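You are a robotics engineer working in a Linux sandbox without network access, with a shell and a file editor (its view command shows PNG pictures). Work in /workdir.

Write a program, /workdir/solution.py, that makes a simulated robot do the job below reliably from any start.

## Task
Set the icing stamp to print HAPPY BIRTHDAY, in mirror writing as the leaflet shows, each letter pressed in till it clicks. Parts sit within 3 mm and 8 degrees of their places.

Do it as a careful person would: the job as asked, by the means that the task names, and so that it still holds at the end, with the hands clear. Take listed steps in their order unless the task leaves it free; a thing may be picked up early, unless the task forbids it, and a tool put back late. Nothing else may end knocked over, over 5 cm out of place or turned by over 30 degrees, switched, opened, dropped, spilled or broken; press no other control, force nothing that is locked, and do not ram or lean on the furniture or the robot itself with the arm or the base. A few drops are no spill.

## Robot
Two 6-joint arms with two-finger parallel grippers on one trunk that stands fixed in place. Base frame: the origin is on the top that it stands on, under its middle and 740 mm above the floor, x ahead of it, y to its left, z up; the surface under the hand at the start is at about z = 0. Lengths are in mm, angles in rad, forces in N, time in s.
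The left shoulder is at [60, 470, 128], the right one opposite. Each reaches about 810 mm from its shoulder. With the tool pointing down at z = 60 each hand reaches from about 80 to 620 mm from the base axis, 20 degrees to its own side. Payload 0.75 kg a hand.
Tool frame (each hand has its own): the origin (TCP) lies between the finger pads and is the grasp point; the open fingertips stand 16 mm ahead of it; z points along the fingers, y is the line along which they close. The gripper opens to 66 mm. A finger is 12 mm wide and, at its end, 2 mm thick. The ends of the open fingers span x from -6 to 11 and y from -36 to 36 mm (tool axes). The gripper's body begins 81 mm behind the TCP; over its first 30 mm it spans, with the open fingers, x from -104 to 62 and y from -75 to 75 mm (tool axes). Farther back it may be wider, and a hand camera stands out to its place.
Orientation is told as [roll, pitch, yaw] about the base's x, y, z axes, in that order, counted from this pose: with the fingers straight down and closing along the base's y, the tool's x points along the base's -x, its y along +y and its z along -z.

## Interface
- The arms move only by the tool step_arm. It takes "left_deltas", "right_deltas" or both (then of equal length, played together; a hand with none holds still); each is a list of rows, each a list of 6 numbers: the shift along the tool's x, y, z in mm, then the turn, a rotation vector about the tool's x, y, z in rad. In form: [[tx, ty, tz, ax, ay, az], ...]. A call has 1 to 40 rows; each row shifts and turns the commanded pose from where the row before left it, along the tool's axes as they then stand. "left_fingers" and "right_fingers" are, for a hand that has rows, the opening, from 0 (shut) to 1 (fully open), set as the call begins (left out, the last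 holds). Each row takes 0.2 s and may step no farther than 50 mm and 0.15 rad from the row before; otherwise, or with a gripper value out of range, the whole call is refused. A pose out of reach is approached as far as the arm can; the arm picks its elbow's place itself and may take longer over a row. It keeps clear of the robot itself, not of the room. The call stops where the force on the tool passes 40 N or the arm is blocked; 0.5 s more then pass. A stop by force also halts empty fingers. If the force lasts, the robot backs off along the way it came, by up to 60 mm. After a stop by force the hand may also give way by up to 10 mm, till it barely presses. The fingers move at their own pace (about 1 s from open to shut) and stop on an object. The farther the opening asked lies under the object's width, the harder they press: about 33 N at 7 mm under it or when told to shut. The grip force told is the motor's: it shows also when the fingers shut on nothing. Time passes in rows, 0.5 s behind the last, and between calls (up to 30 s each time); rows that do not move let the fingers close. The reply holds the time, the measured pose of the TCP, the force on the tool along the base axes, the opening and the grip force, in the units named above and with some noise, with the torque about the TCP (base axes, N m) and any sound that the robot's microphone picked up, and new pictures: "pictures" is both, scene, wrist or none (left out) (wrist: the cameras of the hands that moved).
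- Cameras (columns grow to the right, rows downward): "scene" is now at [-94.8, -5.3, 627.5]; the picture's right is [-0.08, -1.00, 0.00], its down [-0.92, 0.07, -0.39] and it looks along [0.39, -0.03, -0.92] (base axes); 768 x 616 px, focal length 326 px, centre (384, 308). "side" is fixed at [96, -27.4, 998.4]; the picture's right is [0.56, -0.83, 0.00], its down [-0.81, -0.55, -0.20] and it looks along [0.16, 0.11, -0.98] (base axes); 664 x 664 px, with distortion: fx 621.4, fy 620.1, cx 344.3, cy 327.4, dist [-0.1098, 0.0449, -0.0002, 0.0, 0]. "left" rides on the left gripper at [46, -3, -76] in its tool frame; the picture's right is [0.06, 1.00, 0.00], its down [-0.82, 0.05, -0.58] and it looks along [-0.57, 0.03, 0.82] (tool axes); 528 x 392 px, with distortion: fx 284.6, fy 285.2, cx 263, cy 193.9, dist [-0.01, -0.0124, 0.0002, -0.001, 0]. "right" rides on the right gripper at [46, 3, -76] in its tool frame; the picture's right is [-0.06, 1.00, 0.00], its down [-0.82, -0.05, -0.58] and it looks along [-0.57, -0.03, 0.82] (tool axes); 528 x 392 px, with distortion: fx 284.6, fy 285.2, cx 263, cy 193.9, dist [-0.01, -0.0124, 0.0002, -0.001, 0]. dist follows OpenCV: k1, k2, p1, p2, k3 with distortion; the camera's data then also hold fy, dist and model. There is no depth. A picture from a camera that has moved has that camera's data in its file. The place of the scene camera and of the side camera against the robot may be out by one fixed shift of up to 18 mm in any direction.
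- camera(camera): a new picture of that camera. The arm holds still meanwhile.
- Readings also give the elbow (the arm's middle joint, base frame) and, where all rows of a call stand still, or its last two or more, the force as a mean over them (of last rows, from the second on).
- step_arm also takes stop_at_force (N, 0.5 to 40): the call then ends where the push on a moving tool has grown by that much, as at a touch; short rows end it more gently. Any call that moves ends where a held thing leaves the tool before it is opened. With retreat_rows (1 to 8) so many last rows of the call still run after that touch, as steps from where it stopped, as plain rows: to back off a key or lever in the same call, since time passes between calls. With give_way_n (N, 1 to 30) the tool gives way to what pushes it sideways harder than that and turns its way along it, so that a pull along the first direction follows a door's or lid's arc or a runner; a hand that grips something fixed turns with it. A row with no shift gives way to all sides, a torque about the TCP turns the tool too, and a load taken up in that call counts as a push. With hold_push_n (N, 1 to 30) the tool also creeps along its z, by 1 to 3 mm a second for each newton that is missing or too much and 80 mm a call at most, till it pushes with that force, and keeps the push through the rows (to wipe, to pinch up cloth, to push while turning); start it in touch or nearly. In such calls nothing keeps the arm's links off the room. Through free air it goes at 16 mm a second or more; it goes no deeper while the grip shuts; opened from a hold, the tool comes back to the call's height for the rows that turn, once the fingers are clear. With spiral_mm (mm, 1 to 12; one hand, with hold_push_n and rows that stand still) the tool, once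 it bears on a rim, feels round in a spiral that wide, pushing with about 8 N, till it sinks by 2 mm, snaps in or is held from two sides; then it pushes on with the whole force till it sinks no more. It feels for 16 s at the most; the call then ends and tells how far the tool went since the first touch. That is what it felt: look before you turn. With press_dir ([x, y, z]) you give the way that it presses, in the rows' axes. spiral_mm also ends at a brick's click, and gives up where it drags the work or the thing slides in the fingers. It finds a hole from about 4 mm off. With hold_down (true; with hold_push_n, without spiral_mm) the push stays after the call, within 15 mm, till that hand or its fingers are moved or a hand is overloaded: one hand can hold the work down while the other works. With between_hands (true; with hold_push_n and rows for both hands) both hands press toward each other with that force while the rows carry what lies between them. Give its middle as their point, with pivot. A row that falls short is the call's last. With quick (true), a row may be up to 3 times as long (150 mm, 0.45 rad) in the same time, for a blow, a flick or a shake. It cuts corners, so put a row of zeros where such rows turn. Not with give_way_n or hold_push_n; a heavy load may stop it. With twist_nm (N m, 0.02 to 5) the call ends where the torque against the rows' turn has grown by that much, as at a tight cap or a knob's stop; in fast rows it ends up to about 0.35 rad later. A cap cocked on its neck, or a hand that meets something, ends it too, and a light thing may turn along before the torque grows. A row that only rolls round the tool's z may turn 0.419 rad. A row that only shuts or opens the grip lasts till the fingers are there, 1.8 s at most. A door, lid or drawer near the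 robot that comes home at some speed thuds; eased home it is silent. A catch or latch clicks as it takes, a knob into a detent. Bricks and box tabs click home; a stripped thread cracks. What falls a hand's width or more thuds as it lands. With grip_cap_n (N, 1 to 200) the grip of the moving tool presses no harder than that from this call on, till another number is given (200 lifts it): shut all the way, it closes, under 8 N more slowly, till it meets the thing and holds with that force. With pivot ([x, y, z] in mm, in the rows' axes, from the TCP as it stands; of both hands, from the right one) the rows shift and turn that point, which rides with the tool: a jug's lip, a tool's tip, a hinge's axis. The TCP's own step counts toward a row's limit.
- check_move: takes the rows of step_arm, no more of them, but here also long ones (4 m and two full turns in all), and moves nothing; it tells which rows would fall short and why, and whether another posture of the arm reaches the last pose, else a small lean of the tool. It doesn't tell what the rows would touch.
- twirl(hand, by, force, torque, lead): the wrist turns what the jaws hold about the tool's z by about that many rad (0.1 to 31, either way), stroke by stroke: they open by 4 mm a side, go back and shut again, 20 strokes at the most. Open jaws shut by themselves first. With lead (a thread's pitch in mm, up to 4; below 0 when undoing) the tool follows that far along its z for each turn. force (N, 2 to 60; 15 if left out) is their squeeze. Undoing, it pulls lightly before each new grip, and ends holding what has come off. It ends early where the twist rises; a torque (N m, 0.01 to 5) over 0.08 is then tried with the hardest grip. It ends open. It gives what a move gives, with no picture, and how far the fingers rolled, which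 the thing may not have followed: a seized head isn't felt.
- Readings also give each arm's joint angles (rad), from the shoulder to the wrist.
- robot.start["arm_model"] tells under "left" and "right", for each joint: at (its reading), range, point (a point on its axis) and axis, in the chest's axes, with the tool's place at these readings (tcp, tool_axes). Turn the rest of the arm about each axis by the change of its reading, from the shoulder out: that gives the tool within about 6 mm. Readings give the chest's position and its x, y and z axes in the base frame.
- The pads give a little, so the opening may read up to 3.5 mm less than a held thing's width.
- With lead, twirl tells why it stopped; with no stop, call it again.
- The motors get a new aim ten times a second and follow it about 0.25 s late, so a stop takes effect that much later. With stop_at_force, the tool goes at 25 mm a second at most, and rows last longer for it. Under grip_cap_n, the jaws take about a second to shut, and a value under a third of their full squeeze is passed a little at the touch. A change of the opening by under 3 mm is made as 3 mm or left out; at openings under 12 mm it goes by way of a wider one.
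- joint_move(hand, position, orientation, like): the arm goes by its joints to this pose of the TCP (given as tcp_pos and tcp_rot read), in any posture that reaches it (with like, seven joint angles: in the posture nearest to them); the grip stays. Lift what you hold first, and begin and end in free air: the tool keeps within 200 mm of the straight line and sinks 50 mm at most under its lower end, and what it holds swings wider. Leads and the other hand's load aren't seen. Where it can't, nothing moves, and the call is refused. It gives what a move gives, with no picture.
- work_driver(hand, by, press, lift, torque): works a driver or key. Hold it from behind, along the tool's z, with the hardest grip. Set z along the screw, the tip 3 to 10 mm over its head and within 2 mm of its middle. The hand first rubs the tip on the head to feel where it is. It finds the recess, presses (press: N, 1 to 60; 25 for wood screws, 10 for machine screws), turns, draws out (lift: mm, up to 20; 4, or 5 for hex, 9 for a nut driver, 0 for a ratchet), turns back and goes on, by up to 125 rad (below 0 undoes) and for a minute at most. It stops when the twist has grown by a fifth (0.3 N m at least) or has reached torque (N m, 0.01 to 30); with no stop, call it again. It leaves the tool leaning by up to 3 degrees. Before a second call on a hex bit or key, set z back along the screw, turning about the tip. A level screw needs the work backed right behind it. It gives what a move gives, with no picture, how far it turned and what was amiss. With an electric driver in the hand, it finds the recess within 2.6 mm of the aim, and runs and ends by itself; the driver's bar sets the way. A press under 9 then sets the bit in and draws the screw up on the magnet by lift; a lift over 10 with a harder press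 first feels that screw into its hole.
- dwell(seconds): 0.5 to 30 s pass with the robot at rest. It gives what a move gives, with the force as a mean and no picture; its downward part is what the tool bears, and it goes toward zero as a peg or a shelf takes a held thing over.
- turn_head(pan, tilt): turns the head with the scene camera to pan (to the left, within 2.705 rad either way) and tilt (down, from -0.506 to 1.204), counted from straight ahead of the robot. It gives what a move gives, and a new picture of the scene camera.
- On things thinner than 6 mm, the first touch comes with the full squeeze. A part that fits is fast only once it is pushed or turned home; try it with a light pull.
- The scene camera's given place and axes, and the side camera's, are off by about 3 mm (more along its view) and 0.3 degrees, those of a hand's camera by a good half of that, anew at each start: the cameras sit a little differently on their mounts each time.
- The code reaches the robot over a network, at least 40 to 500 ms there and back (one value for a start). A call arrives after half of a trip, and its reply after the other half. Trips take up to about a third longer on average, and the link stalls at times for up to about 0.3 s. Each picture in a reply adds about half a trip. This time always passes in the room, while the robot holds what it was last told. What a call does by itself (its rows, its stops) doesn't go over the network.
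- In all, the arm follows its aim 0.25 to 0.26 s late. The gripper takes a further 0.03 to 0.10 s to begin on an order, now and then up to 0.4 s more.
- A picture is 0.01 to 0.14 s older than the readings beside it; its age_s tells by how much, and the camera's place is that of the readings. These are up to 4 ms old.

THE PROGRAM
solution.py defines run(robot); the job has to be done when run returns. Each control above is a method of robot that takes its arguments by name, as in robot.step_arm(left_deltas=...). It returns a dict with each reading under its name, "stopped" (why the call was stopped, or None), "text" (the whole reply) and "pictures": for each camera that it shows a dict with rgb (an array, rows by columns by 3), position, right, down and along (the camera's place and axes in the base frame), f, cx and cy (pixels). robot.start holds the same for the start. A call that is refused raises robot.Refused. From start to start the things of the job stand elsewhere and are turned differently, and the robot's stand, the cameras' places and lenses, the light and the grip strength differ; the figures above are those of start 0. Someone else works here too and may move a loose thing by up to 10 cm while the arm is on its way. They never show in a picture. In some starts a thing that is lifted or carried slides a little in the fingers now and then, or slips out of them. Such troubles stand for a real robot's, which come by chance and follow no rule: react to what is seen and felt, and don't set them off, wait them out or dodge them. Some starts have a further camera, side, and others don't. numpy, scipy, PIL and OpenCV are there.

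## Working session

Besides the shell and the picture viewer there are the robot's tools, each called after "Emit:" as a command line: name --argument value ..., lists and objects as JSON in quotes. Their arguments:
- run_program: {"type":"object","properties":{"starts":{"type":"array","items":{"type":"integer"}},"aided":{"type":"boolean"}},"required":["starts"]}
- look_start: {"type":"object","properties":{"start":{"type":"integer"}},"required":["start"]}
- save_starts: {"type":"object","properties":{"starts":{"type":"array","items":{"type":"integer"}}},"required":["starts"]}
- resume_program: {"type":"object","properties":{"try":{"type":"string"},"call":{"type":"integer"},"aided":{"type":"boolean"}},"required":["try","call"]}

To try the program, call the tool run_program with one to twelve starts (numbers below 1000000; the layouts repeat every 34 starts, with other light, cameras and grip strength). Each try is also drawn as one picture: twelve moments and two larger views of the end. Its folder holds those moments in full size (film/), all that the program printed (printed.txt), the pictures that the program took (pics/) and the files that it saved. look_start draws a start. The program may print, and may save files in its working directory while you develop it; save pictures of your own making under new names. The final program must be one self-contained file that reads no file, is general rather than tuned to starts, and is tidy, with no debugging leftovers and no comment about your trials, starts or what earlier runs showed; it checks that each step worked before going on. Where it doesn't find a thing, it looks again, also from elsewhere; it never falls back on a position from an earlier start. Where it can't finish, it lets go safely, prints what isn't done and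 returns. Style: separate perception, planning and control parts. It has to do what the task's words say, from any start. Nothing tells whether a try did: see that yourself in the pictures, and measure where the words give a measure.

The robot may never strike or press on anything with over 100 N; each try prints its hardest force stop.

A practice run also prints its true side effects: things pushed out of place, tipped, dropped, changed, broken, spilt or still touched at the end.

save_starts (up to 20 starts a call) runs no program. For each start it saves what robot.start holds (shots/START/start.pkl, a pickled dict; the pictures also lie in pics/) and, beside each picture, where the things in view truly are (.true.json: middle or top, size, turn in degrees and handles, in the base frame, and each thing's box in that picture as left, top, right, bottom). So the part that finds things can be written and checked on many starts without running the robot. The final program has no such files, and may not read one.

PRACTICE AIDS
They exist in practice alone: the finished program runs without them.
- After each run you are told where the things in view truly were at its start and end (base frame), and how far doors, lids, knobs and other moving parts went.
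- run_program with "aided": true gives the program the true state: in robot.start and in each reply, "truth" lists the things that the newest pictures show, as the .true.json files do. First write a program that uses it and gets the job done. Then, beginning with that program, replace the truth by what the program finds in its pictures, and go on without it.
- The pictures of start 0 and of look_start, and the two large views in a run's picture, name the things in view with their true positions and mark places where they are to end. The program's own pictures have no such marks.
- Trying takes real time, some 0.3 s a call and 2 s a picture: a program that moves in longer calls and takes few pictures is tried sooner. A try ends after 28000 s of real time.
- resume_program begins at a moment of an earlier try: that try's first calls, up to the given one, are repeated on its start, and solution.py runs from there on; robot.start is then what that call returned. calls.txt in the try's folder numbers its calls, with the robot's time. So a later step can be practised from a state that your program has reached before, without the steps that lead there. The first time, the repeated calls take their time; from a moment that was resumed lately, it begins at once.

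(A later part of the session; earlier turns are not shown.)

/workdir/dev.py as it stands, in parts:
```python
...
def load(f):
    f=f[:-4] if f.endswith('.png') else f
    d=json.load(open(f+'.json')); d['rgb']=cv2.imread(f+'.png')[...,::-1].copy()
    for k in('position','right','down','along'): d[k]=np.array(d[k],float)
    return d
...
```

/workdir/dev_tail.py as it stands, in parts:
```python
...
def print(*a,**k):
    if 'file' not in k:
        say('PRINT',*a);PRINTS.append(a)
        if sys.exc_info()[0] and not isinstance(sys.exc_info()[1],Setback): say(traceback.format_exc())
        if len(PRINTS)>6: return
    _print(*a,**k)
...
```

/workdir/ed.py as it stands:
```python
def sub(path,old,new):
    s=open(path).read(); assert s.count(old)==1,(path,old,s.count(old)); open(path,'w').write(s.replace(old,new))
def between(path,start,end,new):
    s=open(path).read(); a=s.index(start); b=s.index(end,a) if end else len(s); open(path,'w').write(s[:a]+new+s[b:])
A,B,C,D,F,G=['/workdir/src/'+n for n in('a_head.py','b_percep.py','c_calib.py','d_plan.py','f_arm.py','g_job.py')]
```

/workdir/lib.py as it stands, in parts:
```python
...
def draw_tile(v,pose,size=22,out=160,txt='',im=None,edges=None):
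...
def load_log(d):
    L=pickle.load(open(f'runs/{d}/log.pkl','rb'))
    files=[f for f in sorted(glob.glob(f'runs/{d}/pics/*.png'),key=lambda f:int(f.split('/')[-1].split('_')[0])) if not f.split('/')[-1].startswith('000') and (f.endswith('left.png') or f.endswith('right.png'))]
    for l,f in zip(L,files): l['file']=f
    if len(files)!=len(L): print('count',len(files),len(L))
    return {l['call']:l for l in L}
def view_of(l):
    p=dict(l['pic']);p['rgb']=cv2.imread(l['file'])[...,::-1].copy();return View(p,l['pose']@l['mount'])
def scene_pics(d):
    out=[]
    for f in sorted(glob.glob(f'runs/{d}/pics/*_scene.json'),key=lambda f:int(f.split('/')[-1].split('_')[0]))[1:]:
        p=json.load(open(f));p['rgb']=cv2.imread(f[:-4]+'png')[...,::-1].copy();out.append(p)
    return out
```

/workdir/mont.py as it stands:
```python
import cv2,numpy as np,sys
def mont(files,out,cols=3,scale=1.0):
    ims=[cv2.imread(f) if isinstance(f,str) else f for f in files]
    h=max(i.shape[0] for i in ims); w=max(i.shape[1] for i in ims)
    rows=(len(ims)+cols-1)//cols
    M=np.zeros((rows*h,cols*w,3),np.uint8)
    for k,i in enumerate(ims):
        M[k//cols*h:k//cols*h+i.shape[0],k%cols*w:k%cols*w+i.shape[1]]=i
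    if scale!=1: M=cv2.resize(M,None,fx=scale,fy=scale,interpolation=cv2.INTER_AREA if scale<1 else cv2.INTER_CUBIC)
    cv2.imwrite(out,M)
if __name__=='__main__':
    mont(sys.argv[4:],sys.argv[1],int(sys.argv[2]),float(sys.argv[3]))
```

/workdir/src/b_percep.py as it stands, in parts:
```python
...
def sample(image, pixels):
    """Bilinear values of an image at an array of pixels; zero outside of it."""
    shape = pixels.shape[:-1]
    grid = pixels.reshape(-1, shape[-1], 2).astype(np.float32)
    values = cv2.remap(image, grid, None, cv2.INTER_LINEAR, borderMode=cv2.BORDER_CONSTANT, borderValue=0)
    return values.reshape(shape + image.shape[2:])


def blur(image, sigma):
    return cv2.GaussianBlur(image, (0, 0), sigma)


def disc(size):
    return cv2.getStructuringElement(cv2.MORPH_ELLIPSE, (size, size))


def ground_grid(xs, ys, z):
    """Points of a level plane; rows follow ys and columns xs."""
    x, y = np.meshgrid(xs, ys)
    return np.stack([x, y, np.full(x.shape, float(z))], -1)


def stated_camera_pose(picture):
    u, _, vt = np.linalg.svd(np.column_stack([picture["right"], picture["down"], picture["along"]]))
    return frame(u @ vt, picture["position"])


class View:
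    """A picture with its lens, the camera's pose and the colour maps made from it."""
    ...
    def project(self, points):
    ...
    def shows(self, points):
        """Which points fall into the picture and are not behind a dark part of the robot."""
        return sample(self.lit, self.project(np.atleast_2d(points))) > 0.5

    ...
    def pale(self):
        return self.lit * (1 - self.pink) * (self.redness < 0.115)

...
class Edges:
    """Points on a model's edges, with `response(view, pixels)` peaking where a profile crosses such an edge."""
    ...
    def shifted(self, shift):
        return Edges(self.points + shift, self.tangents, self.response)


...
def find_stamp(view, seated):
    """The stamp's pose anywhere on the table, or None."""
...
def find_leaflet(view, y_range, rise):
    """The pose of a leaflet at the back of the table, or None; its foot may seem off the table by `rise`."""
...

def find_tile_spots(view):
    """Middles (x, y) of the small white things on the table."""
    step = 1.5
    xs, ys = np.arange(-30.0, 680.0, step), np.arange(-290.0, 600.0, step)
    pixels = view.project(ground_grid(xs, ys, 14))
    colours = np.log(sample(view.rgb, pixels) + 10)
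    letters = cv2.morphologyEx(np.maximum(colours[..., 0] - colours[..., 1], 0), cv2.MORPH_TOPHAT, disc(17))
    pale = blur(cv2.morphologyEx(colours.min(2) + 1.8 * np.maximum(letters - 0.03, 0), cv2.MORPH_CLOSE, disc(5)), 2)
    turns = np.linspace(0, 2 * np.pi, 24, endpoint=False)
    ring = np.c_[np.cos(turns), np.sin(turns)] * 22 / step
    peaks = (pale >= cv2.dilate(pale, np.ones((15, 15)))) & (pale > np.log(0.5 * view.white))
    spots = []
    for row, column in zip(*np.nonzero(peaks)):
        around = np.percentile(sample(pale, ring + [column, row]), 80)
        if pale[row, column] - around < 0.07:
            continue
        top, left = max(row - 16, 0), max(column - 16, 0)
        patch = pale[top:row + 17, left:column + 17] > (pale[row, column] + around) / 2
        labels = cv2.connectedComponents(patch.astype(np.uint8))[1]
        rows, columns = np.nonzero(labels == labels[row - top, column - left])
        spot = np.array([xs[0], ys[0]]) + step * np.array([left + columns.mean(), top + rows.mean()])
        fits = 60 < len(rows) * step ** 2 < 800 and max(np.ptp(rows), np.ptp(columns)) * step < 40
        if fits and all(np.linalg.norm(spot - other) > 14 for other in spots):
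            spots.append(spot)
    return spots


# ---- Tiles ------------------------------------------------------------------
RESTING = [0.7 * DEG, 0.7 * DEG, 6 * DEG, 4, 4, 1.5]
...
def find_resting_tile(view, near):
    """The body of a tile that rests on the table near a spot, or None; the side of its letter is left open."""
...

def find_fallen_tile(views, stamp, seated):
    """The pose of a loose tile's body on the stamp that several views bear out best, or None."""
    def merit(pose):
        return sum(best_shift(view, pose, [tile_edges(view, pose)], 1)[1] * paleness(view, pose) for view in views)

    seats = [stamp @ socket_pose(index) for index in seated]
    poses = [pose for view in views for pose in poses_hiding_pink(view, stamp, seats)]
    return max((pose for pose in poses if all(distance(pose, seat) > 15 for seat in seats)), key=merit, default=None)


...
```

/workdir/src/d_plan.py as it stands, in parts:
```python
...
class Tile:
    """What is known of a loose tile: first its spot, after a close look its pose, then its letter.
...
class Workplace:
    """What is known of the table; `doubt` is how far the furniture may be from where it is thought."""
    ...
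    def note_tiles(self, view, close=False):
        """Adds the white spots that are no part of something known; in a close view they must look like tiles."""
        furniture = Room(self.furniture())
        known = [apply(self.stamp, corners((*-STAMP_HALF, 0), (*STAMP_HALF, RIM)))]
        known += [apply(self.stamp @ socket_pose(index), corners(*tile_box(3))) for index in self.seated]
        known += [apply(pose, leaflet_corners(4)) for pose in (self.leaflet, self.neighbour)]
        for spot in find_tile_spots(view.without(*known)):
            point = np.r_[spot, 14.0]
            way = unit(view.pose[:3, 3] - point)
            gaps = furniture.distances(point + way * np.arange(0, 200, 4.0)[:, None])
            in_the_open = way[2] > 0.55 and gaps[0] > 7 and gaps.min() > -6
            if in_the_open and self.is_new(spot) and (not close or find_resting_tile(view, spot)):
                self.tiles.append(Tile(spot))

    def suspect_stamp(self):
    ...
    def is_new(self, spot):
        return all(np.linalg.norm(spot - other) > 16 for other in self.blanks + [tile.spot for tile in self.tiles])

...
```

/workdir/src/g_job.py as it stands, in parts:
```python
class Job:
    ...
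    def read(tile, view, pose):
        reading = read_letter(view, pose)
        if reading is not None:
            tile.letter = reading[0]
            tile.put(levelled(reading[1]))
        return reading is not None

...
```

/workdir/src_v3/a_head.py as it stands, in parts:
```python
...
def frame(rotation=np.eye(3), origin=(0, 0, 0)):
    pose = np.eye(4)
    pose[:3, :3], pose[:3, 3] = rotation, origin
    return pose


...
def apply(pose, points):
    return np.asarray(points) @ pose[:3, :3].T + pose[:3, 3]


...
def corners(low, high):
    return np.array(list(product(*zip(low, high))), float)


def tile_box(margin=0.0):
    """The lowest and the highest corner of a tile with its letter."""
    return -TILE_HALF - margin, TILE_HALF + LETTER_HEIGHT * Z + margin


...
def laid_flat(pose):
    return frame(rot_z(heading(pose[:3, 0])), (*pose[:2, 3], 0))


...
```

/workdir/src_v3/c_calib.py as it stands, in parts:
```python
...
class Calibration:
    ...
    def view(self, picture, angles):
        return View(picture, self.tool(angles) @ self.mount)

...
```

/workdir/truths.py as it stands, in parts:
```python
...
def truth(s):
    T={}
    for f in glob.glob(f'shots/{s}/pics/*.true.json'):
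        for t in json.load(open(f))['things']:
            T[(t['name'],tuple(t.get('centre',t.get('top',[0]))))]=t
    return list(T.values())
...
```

View /workdir/v/a.png

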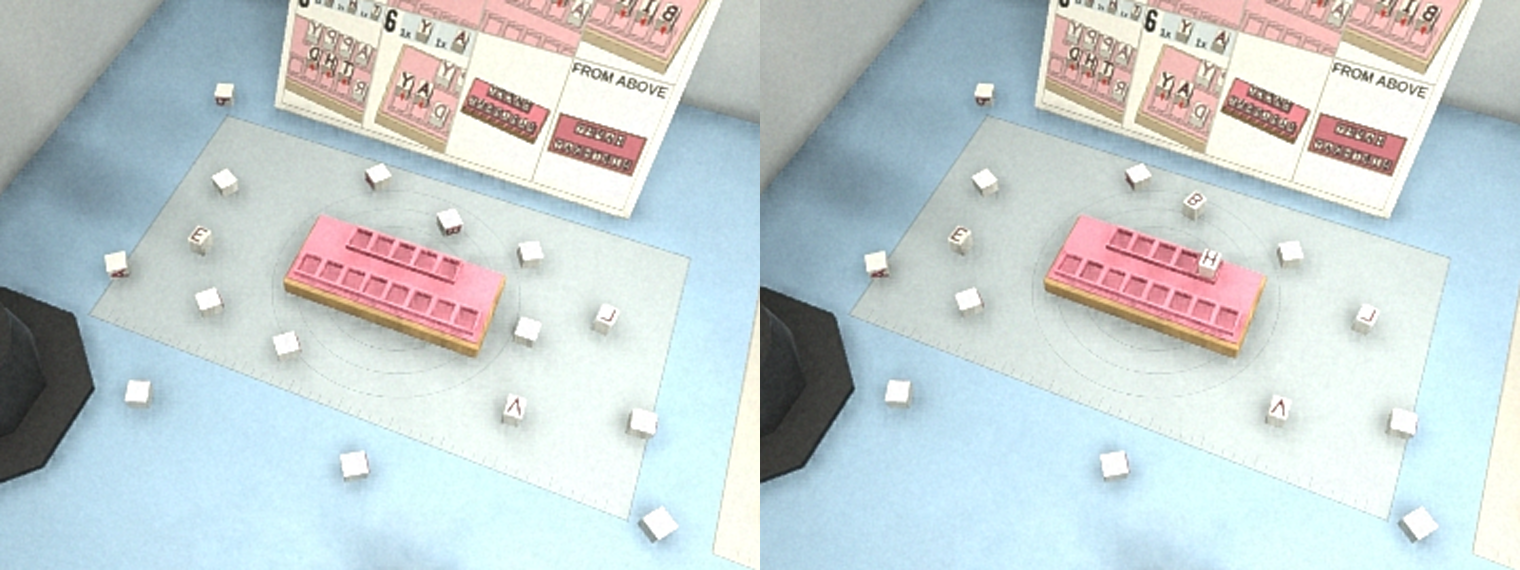

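```bash
cd /workdir && cat truths.py | head -20; ls runs | tr '\n' ' '; ls runs/023_start66/pics | head -8; python - <<'E'
import json,glob
f=sorted(glob.glob('/workdir/shots/32/pics/*scene*.true.json'))[0];d=json.load(open(f));print(type(d),str(d)[:400])
E
```

```text
import json,glob,pickle,sys
def truth(s):
    T={}
    for f in glob.glob(f'shots/{s}/pics/*.true.json'):
        for t in json.load(open(f))['things']:
            T[(t['name'],tuple(t.get('centre',t.get('top',[0]))))]=t
    return list(T.values())
if __name__=='__main__':
  for s in range(20,34):
    st=pickle.load(open(f'shots/{s}/start.pkl','rb'))
    print('==',s,list(st['pictures']),st['left_tcp_pos'],st['right_tcp_pos'],st['head pan, tilt'],st['pictures']['scene']['position'],st['pictures']['scene']['f'],st['pictures']['left']['f'])
    o=[]
    for t in truth(s):
        n=t['name']
        if 'tile' in n: o.append(f"{n[0]}({t['centre'][0]:.0f},{t['centre'][1]:.0f},{t['centre'][2]:.0f};{t['yaw']:.0f},{t['tilt']})")
        else: print('   ',n,t.get('centre'),t.get('size'),t.get('yaw'))
    print('   ',' '.join(o))
002_start1 004_start0 005_start0 005_start10 005_start29 005_start3 006_start0 006_start10 007_start10 007_start13 008_start10 008_start13 009_start10 009_start13 010_start13 010_start5 011_start10 011_start13 012_start0 012_start15 012_start19 012_start22 012_start29 012_start3 012_start4 012_start9 013_start1 013_start15 013_start17 013_start2 013_start22 013_start4 013_start6 013_start9 014_start1 015_start1 016_start1 017_start1 017_start2 017_start22 017_start5 017_start7 017_start8 018_start42 018_start45 018_start46 018_start48 018_start50 018_start52 018_start54 018_start55 018_start57 018_start58 019_start59 019_start60 019_start61 020_start60 021_start60 022_start62 022_start64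 022_start65 023_start66 023_start67 023_start68 000_left.json
000_left.png
000_right.json
000_right.png
000_scene.json
000_scene.png
000_side.json
000_side.png
<class 'dict'> {'time_s': 0.0, 'things': [{'name': 'icing stamp', 'centre': [315.0, 150.0, 17.0], 'size': [204.0, 92.0, 33.0], 'yaw': -90.0, 'tilt': 0, 'foot_top_z': [0.0, 33.0], 'box': [316, 220, 420, 279]}, {'name': 'h-letter tile', 'centre': [210.0, 219.0, 8.0], 'size': [16.0, 20.0, 23.0], 'yaw': 131.0, 'tilt': 90, 'foot_top_z': [0.0, 16.0], 'box': [315, 277, 329, 292]}, {'name': 'a-letter tile', 'centre': [1
```

```bash
cd /workdir && cat > z1.py <<'E'
exec(open('lib.py').read())
from truths import truth
S=[]
for d in sorted(glob.glob('runs/0[12]*')):
    d=d[5:];n=int(d.split('start')[1])
    if d[:3] in('010','011','014','015','016','020','021'): continue
    P=scene_pics(d)
    if len(P)<3: continue
    for p in (P[0],):
        v=View(p,stated_camera_pose(p));lf=find_leaflet(v,(-20,340),12)
        if lf is None: print(d,'no leaflet');continue
        v.pose=shifted(v.pose,-lf[2,3]*Z);st=find_stamp(v,[])
        if st is None: print(d,'no stamp');continue
        T=truth(n%34);ts=[t for t in T if t['name']=='icing stamp'][0];sh=np.r_[np.array(ts['centre'][:2])-st[:2,3],0]
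        if np.linalg.norm(sh)>25: print(d,'stamp off',sh);continue
        tiles=np.array([t['centre'] for t in T if 'tile' in t['name']])
        S.append((d,p,shifted(v.pose,sh),shifted(st,sh),shifted(laid_flat(lf),sh),tiles))
pickle.dump(S,open('spots.pkl','wb'));print(len(S),[len(s[5]) for s in S])
E
python z1.py; cat > z2.py <<'E'
exec(open('lib.py').read())
S=pickle.load(open('spots.pkl','rb'));rng=np.random.default_rng(0)
VARS={'same':lambda a:a,'x.7':lambda a:a*.7,'x1.1':lambda a:a*1.1,'x1.2':lambda a:a*1.2,'blur':lambda a:blur(a,.8),'noise':lambda a:a+rng.normal(0,5,a.shape)}
ims=[]
for k,f in VARS.items():
    miss=fp=n=0;errs=[];M=[]
    for d,p,pose,st,lf,T in S:
        p=dict(p);p['rgb']=f(p['rgb'].astype(np.float32)).clip(0,255);v=View(p,pose)
        w=Workplace(stamp=st,leaflet=lf,neighbour=frame(origin=(lf[0,3],-460+50*(T[:,1]==50).any(),0)),doubt=2);w.note_tiles(v)
        F=np.array([t.spot for t in w.tiles]+[[9e3,9e3]]);D=np.linalg.norm(F[:,None]-T[None,:,:2],axis=2)
        n+=len(T);errs+=list(D.min(0)[D.min(0)<=12])
        for t in T[D.min(0)>12]:
            miss+=1;M.append((d[-2:],*t.astype(int).tolist()))
            if k==sys.argv[1]: ims.append(draw_tile(v,frame(origin=t),45,130,'M'+d[-2:],edges=[Edges(np.zeros((1,3)),0,0)]))
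        for t in F[:-1][D.min(1)[:-1]>12]:
            fp+=1
            if k==sys.argv[1] and len(sys.argv)>2: ims.append(draw_tile(v,frame(origin=(*t,12)),45,130,f'F{t.round().astype(int)}',edges=[Edges(np.zeros((1,3)),0,0)]))
    print(k,'miss',miss,'of',n,'false',fp,'err',np.percentile(errs,[50,95,100]).round(1),M[:6])
if ims: mont(ims[:48],'v/a.png',12,1)
E
rm -f v/a.png; python z2.py same f
```

```text
41 [15, 13, 15, 13, 15, 13, 15, 13, 13, 13, 13, 15, 13, 15, 15, 13, 13, 15, 13, 13, 15, 13, 13, 15, 13, 15, 13, 13, 13, 13, 13, 13, 13, 15, 15, 13, 15, 13, 15, 15, 15]
same miss 2 of 567 false 98 err [1.8 4.4 9.1] [('66', 227, 0, 11), ('66', 354, -54, 11)]
x.7 miss 2 of 567 false 98 err [1.8 4.4 9.1] [('66', 227, 0, 11), ('66', 354, -54, 11)]
x1.1 miss 11 of 567 false 95 err [1.8 4.5 9.3] [('t0', 227, 0, 11), ('19', 277, 50, 11), ('45', 227, 0, 11), ('66', 174, -142, 8), ('66', 314, 12, 8), ('66', 410, 125, 8)]
x1.2 miss 39 of 567 false 84 err [ 1.8  3.9 10. ] [('t0', 227, 0, 11), ('t0', 354, -54, 11), ('19', 277, 50, 11), ('29', 227, 0, 11), ('t4', 227, 0, 11), ('t1', 141, -86, 8)]
blur miss 9 of 567 false 87 err [2.  4.3 9.7] [('t0', 227, 0, 11), ('19', 277, 50, 11), ('t6', 277, 0, 11), ('t7', 277, 0, 11), ('45', 227, 0, 11), ('48', 227, 0, 11)]
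noise miss 2 of 567 false 107 err [1.7 4.2 9.1] [('66', 227, 0, 11), ('66', 354, -54, 11)]
```

View /workdir/v/a.png

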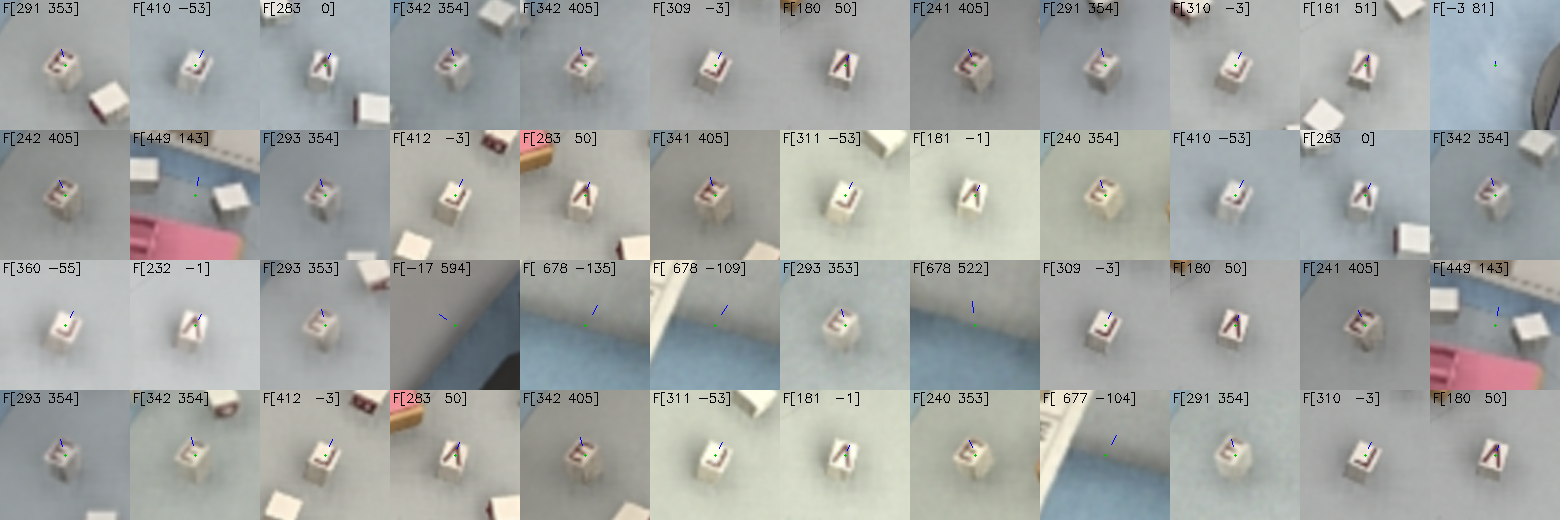

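```bash
cd /workdir && cat > z3.py <<'E'
exec(open('lib.py').read())
S=pickle.load(open('spots.pkl','rb'));O=[]
for d,p,pose,st,lf,T in S:
    v=View(p,pose);F=np.array(find_tile_spots(v));D0=np.array([[288,354,11],[227,0,11],[354,-54,11.]])
    off=min(([dx,dy,0] for dx in(-50,0,50) for dy in(0,50)),key=lambda o:np.linalg.norm(F[:,None]-(D0+o)[None,:,:2],axis=2).min(0).clip(0,20).sum())
    T=np.vstack([T[T[:,2]<10],D0+off]);O.append((d,p,pose,st,lf,T))
pickle.dump(O,open('spots.pkl','wb'));print([len(o[5]) for o in O])
E
python z3.py; cat > z4.py <<'E'
exec(open('lib.py').read())
from multiprocessing import Pool
import inspect
SRC=open('src/b_percep.py').read();SRC=SRC[SRC.index('def find_tile_spots'):SRC.index('# ---- Tiles')]
S=pickle.load(open('spots.pkl','rb'));rng=np.random.default_rng(0)
VARS={'same':lambda a:a,'x1.1':lambda a:a*1.1,'x1.2':lambda a:a*1.2,'blur':lambda a:blur(a,.8),'noise':lambda a:a+rng.normal(0,5,a.shape)}
exec(open(sys.argv[1]).read())
def job(name):
    s=SRC
    for a,b in M[name]: assert a in s,a;s=s.replace(a,b)
    exec(s,globals());out=[]
    for k,f in VARS.items():
        miss=fp=0;errs=[]
        for d,p,pose,st,lf,T in S:
            p=dict(p);p['rgb']=f(p['rgb'].astype(np.float32)).clip(0,255);v=View(p,pose)
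            w=Workplace(stamp=st,leaflet=lf,neighbour=frame(origin=(T[-1,0]+143,T[-1,1]-406,0)),doubt=2);w.note_tiles(v)
            F=np.array([t.spot for t in w.tiles]+[[9e3,9e3]]);D=np.linalg.norm(F[:,None]-T[None,:,:2],axis=2)
            errs+=list(D.min(0)[D.min(0)<=12]);miss+=(D.min(0)>12).sum();fp+=(D.min(1)[:-1]>12).sum()
        out.append(f'{k}: m{miss} f{fp} e{np.percentile(errs,95):.1f}')
    return f'{name:10}'+' | '.join(out)
with Pool(2) as P: print('\n'.join(P.map(job,M)))
E
cat > zm.py <<'E'
E0=("if pale[row, column] - around < 0.07:","if pale[row, column] - around < 0.07 or not 8<row<len(ys)-9 or not 8<column<len(xs)-9:")
M={'old':[],'border':[E0],'t.05':[E0,('< 0.07','< 0.05')],'t.04':[E0,('< 0.07','< 0.04')],'L2.6':[E0,('1.8 *','2.6 *')],'L2.6t.05':[E0,('1.8 *','2.6 *'),('< 0.07','< 0.05')],
'bh':[E0,("    turns =","    pale += 0.5*blur(np.maximum(cv2.morphologyEx(colours[...,1], cv2.MORPH_BLACKHAT, disc(9))-0.05,0).clip(0,.3), 3)\n    turns =")],
'th':[E0,("    turns =","    pale += 0.7*blur(np.maximum(cv2.morphologyEx(colours[...,0], cv2.MORPH_TOPHAT, disc(17))-0.03,0).clip(0,.2), 3)\n    turns =")]}
E
export OMP_NUM_THREADS=1; time python z4.py zm.py
```

```text
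[16, 16, 16, 16, 16, 16, 16, 16, 16, 16, 16, 16, 16, 16, 16, 16, 16, 16, 16, 16, 16, 16, 16, 16, 16, 16, 16, 16, 16, 16, 16, 16, 16, 16, 16, 16, 16, 16, 16, 16, 16]
old       same: m2 f9 e6.2 | x1.1: m14 f10 e6.6 | x1.2: m55 f11 e6.7 | blur: m19 f7 e6.9 | noise: m2 f15 e6.1
border    same: m2 f3 e6.2 | x1.1: m14 f3 e6.6 | x1.2: m55 f3 e6.7 | blur: m19 f3 e6.9 | noise: m2 f3 e6.1
t.05      same: m2 f12 e6.2 | x1.1: m9 f12 e6.6 | x1.2: m42 f12 e7.0 | blur: m9 f8 e7.0 | noise: m2 f16 e6.2
t.04      same: m1 f19 e6.2 | x1.1: m7 f19 e6.6 | x1.2: m36 f20 e6.9 | blur: m6 f17 e7.2 | noise: m2 f46 e6.2
L2.6      same: m2 f3 e6.0 | x1.1: m14 f3 e6.4 | x1.2: m52 f3 e6.7 | blur: m11 f3 e6.8 | noise: m2 f3 e6.0
L2.6t.05  same: m2 f11 e6.0 | x1.1: m9 f11 e6.5 | x1.2: m41 f12 e6.9 | blur: m6 f8 e7.0 | noise: m2 f28 e6.0
bh        same: m2 f3 e6.0 | x1.1: m8 f3 e6.1 | x1.2: m40 f3 e6.5 | blur: m13 f3 e6.9 | noise: m2 f3 e5.8
th        same: m0 f19 e5.6 | x1.1: m5 f19 e5.8 | x1.2: m17 f19 e6.0 | blur: m1 f11 e6.6 | noise: m0 f31 e5.7
real	1m6.441s
user	1m53.019s
sys	0m10.884s
```

```bash
cd /workdir && cat > zm.py <<'E'
E0=("if pale[row, column] - around < 0.07:","if pale[row, column] - around < 0.07 or not 8<row<len(ys)-9 or not 8<column<len(xs)-9:")
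def th(size,t,w=0.0,L=1.8):
    return [E0,('< 0.07',f'< {t}'),('1.8 *',f'{L} *'),("    turns =",f"    bright=pale>np.log(0.5*view.white);pale=cv2.morphologyEx(pale,cv2.MORPH_TOPHAT,disc({size}))+{w}*pale\n    turns ="),("(pale > np.log(0.5 * view.white))","bright")]
M={'21/.07':th(21,.07),'21/.09':th(21,.09),'21/.11':th(21,.11),'17/.09':th(17,.09),'25/.09':th(25,.09),'21/.12+.5':th(21,.12,.5),'21/.1 2.6':th(21,.1,0,2.6),'19/.1+.3':th(19,.1,.3,2.4)}
E
export OMP_NUM_THREADS=1; time python z4.py zm.py
```

```text
21/.07    same: m2 f81 e5.4 | x1.1: m6 f82 e5.7 | x1.2: m32 f82 e6.1 | blur: m5 f76 e6.5 | noise: m2 f86 e5.4
21/.09    same: m2 f42 e5.4 | x1.1: m12 f42 e5.6 | x1.2: m49 f42 e5.7 | blur: m11 f36 e6.4 | noise: m2 f47 e5.4
21/.11    same: m2 f21 e5.4 | x1.1: m19 f21 e5.6 | x1.2: m76 f22 e5.0 | blur: m22 f21 e6.1 | noise: m6 f25 e5.4
17/.09    same: m2 f23 e5.8 | x1.1: m14 f23 e6.0 | x1.2: m64 f25 e5.7 | blur: m12 f22 e6.5 | noise: m2 f28 e5.8
25/.09    same: m2 f50 e5.1 | x1.1: m10 f51 e5.4 | x1.2: m44 f51 e5.6 | blur: m11 f49 e6.2 | noise: m2 f55 e5.1
21/.12+.5 same: m2 f19 e5.7 | x1.1: m11 f21 e5.8 | x1.2: m44 f20 e6.1 | blur: m11 f15 e6.4 | noise: m2 f14 e5.6
21/.1 2.6 same: m2 f29 e5.3 | x1.1: m17 f29 e5.3 | x1.2: m61 f32 e4.9 | blur: m12 f26 e6.0 | noise: m3 f30 e5.2
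19/.1+.3  same: m2 f23 e5.6 | x1.1: m10 f24 e5.7 | x1.2: m40 f25 e6.2 | blur: m8 f20 e6.4 | noise: m2 f27 e5.4
real	1m28.346s
user	2m39.976s
sys	0m9.101s
```

```bash
cd /workdir && cat > zm.py <<'E'
E0=("if pale[row, column] - around < 0.07:","if pale[row, column] - around < 0.07 or not 8<row<len(ys)-9 or not 8<column<len(xs)-9:")
def an(w,t,floor=.04,cap=.25,size=25,sig=2.5):
    return [E0,('< 0.07',f'< {t}'),("    turns =",f"    plain=np.log(cv2.medianBlur(sample(view.rgb,pixels).astype(np.uint8),{size})+np.float32(10))\n    pale+={w}*blur((abs(colours-plain).max(2)-{floor}).clip(0,{cap}),{sig})\n    turns =")]
M={'1/.07':an(1,.07),'1/.1':an(1,.1),'2/.12':an(2,.12),'2/.16':an(2,.16),'2/.12 f.06':an(2,.12,.06),'2/.12 c.12':an(2,.12,.04,.12),'2/.12 s19':an(2,.12,size=19),'3/.16 c.1':an(3,.16,.05,.1,21,3)}
E
export OMP_NUM_THREADS=1; time python z4.py zm.py
```

```text
1/.07     same: m0 f94 e5.5 | x1.1: m5 f92 e5.8 | x1.2: m19 f82 e5.9 | blur: m1 f69 e6.4 | noise: m0 f91 e5.5
1/.1      same: m2 f33 e5.3 | x1.1: m6 f31 e5.8 | x1.2: m27 f24 e5.9 | blur: m3 f9 e6.3 | noise: m2 f33 e5.3
2/.12     same: m0 f93 e5.1 | x1.1: m4 f91 e5.3 | x1.2: m16 f86 e5.8 | blur: m2 f83 e6.0 | noise: m0 f92 e5.2
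2/.16     same: m1 f77 e5.1 | x1.1: m6 f72 e5.2 | x1.2: m22 f62 e5.8 | blur: m3 f33 e5.9 | noise: m2 f74 e5.1
2/.12 f.06same: m1 f79 e5.2 | x1.1: m6 f75 e5.4 | x1.2: m22 f69 e5.9 | blur: m3 f46 e6.1 | noise: m1 f77 e5.2
2/.12 c.12same: m0 f86 e5.0 | x1.1: m5 f84 e5.0 | x1.2: m23 f76 e5.4 | blur: m2 f83 e5.9 | noise: m0 f86 e4.9
2/.12 s19 same: m0 f53 e5.2 | x1.1: m5 f53 e5.4 | x1.2: m16 f42 e5.7 | blur: m2 f14 e6.2 | noise: m0 f44 e5.2
3/.16 c.1 same: m1 f20 e4.7 | x1.1: m6 f18 e4.7 | x1.2: m26 f17 e5.3 | blur: m3 f1 e5.6 | noise: m2 f13 e4.7
real	1m27.549s
user	2m39.208s
sys	0m8.548s
```

```bash
cd /workdir && python - <<'E'
s=open('z4.py').read()
s=s.replace("w.note_tiles(v)\n","w.note_tiles(v)\n            if name.endswith('U'):\n                q=dict(SECOND[d]);q['rgb']=f(q['rgb'].astype(np.float32)).clip(0,255);w.note_tiles(View(q,shifted(stated_camera_pose(q),pose[:3,3]-p['position'])))\n")
s=s.replace("def job(","SECOND={s[0]:scene_pics(s[0])[1] for s in S}\ndef job(")
s=s.replace("fp+=(D.min(1)[:-1]>12).sum()","fp+=(D.min(1)[:-1]>12).sum()\n            if k=='same' and name.endswith('U'): FP+=F[:-1][D.min(1)[:-1]>12].astype(int).tolist()").replace("out=[]","out=[];FP=[]").replace("' | '.join(out)","' | '.join(out)+('\\n'+str(FP[:30]) if FP else '')")
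open('z4.py','w').write(s)
E
cat > zm.py <<'E'
E0=("if pale[row, column] - around < 0.07:","if pale[row, column] - around < 0.07 or not 8<row<len(ys)-9 or not 8<column<len(xs)-9:")
def th(w,t,floor=.03,cap=.2,size=17,ch=0):
    return [E0,('< 0.07',f'< {t}'),("    turns =",f"    pale += {w}*blur((cv2.morphologyEx(colours[...,{ch}], cv2.MORPH_TOPHAT, disc({size}))-{floor}).clip(0,{cap}), 3)\n    turns =")]
M={'.7/.08':th(.7,.08),'1.2/.1':th(1.2,.1),'1.2/.1 15':th(1.2,.1,size=15),'1.5/.11 f.05':th(1.5,.11,.05),'1.2/.1 g':th(1.2,.1,ch=1),'2/.13 13':th(2,.13,.04,.12,13),'.7/.08U':th(.7,.08),'1.2/.1 15U':th(1.2,.1,size=15)}
E
export OMP_NUM_THREADS=1; time python z4.py zm.py
```

```text
.7/.08    same: m0 f10 e5.6 | x1.1: m6 f10 e5.8 | x1.2: m19 f10 e6.0 | blur: m2 f5 e6.5 | noise: m0 f16 e5.5
1.2/.1    same: m0 f20 e5.2 | x1.1: m4 f23 e5.4 | x1.2: m18 f21 e5.5 | blur: m1 f13 e6.4 | noise: m0 f34 e5.3
1.2/.1 15 same: m0 f6 e5.2 | x1.1: m6 f6 e5.4 | x1.2: m24 f6 e5.6 | blur: m1 f4 e6.5 | noise: m0 f8 e5.3
1.5/.11 f.05same: m0 f19 e5.2 | x1.1: m6 f20 e5.3 | x1.2: m23 f18 e5.3 | blur: m2 f5 e6.3 | noise: m0 f23 e5.2
1.2/.1 g  same: m0 f9 e5.2 | x1.1: m7 f10 e5.5 | x1.2: m23 f10 e5.5 | blur: m1 f4 e6.4 | noise: m0 f9 e5.2
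2/.13 13  same: m3 f0 e5.2 | x1.1: m12 f0 e5.3 | x1.2: m47 f0 e5.3 | blur: m5 f2 e6.5 | noise: m4 f1 e5.2
.7/.08U   same: m0 f21 e5.6 | x1.1: m2 f20 e5.8 | x1.2: m18 f21 e6.0 | blur: m1 f13 e6.5 | noise: m0 f26 e5.6
[[223, -243], [-2, 81], [54, 33], [445, 149], [211, 144], [207, 160], [174, 195], [220, 294], [223, -243], [78, 340], [174, 218], [54, 33], [445, 149], [221, 140], [222, -241], [489, 170], [170, 217], [492, 192], [513, 294], [386, 128], [-7, 584]]
1.2/.1 15Usame: m0 f18 e5.2 | x1.1: m5 f16 e5.4 | x1.2: m19 f16 e5.7 | blur: m1 f10 e6.5 | noise: m0 f15 e5.3
[[-2, 81], [53, 34], [449, 138], [208, 159], [174, 196], [178, 257], [157, 277], [219, 291], [220, -245], [79, 342], [177, 220], [53, 34], [449, 138], [220, 139], [221, -245], [489, 175], [521, 280], [386, 128]]
real	1m38.978s
user	2m43.230s
sys	0m13.798s
```

```bash
cd /workdir && cat > e14.py <<'E'
from ed import *
between(B,"def find_tile_spots(view):","        top, left = max(row - 16",'''def tile_likeness(colours):
    """A map that peaks on tiles, made from logarithmic colours: they are pale, bear red and stand out sharply."""
    letters = cv2.morphologyEx(np.maximum(colours[..., 0] - colours[..., 1], 0), cv2.MORPH_TOPHAT, disc(17))
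    pale = cv2.morphologyEx(colours.min(2) + 1.8 * np.maximum(letters - 0.03, 0), cv2.MORPH_CLOSE, disc(5))
    sharp = (cv2.morphologyEx(colours[..., 0], cv2.MORPH_TOPHAT, disc(15)) - 0.03).clip(0, 0.2)
    return blur(pale, 2) + 1.2 * blur(sharp, 3)


def find_tile_spots(view):
    """Middles (x, y) of the small white things on the table."""
    step = 1.5
    xs, ys = np.arange(-30.0, 680.0, step), np.arange(-290.0, 600.0, step)
    pale = tile_likeness(np.log(sample(view.rgb, view.project(ground_grid(xs, ys, 14))) + 10))
    turns = np.linspace(0, 2 * np.pi, 24, endpoint=False)
    ring = np.c_[np.cos(turns), np.sin(turns)] * 22 / step
    peaks = (pale >= cv2.dilate(pale, np.ones((15, 15)))) & (pale > np.log(0.5 * view.white))
    spots = []
    for row, column in np.argwhere(peaks[9:-9, 9:-9]) + 9:
        around = np.percentile(sample(pale, ring + [column, row]), 80)
        if pale[row, column] - around < 0.1:
            continue
''')
E
python e14.py; echo "M={'new':[]}" > zm.py; export OMP_NUM_THREADS=1; sed -i "s/SRC.index('def find_tile_spots')/SRC.index('def tile_likeness')/" z4.py; python z4.py zm.py; cat > z5.py <<'E'
exec(open('lib.py').read())
from multiprocessing import Pool
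S={s[0]:s for s in pickle.load(open('spots.pkl','rb'))}
def job(d):
    L=load_log(d);_,p,pose,st,lf,T0=S[d];ims=[];n=found=near=0;t0=time.time();offs=[]
    for l in L.values():
        if l['fits'] and l['fits'][0][0]=='rest' and l['fits'][0][2] is not None:
            T=np.array([t['centre'] for t in l['truth'] if 'tile' in t['name']]);r=l['fits'][0][2][:3,3]
            if len(T): offs.append(r-T[np.linalg.norm(T-r,axis=1).argmin()])
    off=np.median(offs,0)[:2]
    for l in L.values():
        if not l['fits'] or l['fits'][0][0]!='rest': continue
        T=np.array([t['centre'][:2]+off for t in l['truth'] if 'tile' in t['name'] and t['centre'][2]<15]+[*(T0[-3:,:2]+off)])
        w=Workplace(stamp=l['stamp'],seated=l['seated'],leaflet=lf,neighbour=frame(origin=(T0[-1,0]+143,T0[-1,1]-406,0)),doubt=2);v=view_of(l);w.note_tiles(v,True);n+=1
        for t in w.tiles:
            e=np.linalg.norm(T-t.spot,axis=1).min()
            if e>11: ims.append(draw_tile(v,frame(origin=(*t.spot,14)),40,130,f'{d[-2:]} {l["call"]} {e:.0f}',edges=[Edges(np.zeros((1,3)),0,0)]))
            else: found+=1
    print(d,n,'views, found',found,'false',len(ims),round((time.time()-t0)/n,2));return ims
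with Pool(2) as P: R=sum(P.map(job,sys.argv[1:]),[])
if R: mont(R[:24],'v/a.png',12,1)
E
rm -f v/a.png; python z5.py 019_start59 019_start61 022_start64 023_start66 023_start67 023_start68
```

```text
new       same: m0 f6 e5.2 | x1.1: m6 f6 e5.4 | x1.2: m24 f6 e5.6 | blur: m1 f4 e6.5 | noise: m0 f9 e5.3
019_start59 62 views, found 102 false 40 1.85
022_start64 37 views, found 66 false 21 1.85
023_start67 40 views, found 82 false 17 2.13
019_start61 62 views, found 114 false 34 2.05
023_start66 80 views, found 137 false 46 1.74
023_start68 79 views, found 124 false 36 1.9
```

View /workdir/v/a.png

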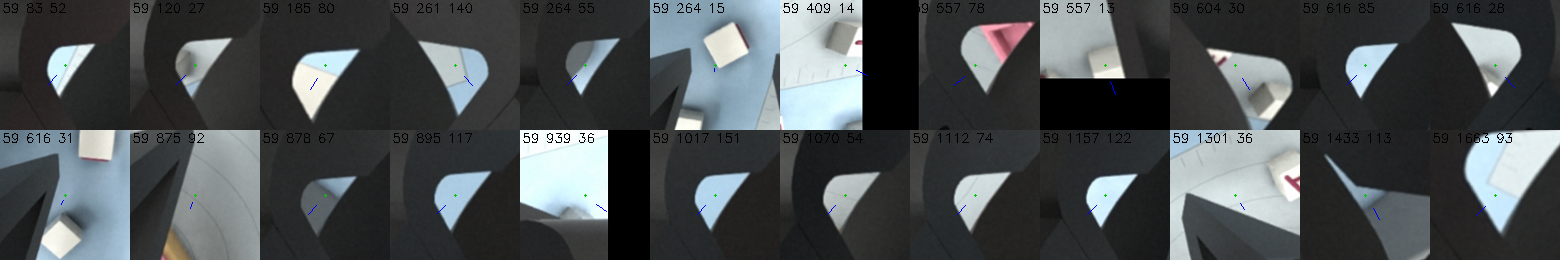

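```bash
cd /workdir && cat > e15.py <<'E'
from ed import *
sub(B,'''def find_fallen_tile(''','''def confirmed_spot(view, spot):
    """The middle of the tile that a close view plainly shows near a spot, clear of the fingers; or None."""
    if view.shows([*spot, 14] + ring(22) @ [X, Y]).mean() < 0.9:
        return None
    fit = find_resting_tile(view, spot)
    return fit.pose[:2, 3] if fit and fit.share > 0.75 and view.shows(apply(fit.pose, corners(*tile_box()))).all() else None


def find_fallen_tile(''')
sub(B,'''    turns = np.linspace(0, 2 * np.pi, 24, endpoint=False)
    ring = np.c_[np.cos(turns), np.sin(turns)] * 22 / step
''','')
sub(B,"sample(pale, ring + [column, row])","sample(pale, ring(22 / step) + [column, row])")
sub(B,'''def ground_grid(''','''def ring(radius):
    turns = np.linspace(0, 2 * np.pi, 24, endpoint=False)
    return radius * np.c_[np.cos(turns), np.sin(turns)]


def ground_grid(''')
sub(D,'''            in_the_open = way[2] > 0.55 and gaps[0] > 7 and gaps.min() > -6
            if in_the_open and self.is_new(spot) and (not close or find_resting_tile(view, spot)):
                self.tiles.append(Tile(spot))
''','''            if way[2] > 0.55 and gaps[0] > 7 and gaps.min() > -6 and self.is_new(spot):
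                middle = confirmed_spot(view, spot) if close else spot
                if middle is not None and self.is_new(middle):
                    self.tiles.append(Tile(middle))
''')
E
python e15.py; export OMP_NUM_THREADS=1; rm -f v/a.png; python z5.py 019_start59 019_start61 022_start64 023_start66 023_start67 023_start68; ls v/a.png
```

```text
019_start59 62 views, found 58 false 0 0.39
023_start66 80 views, found 47 false 0 0.37
023_start68 79 views, found 56 false 0 0.41ls: cannot access 'v/a.png': No such file or directory
```

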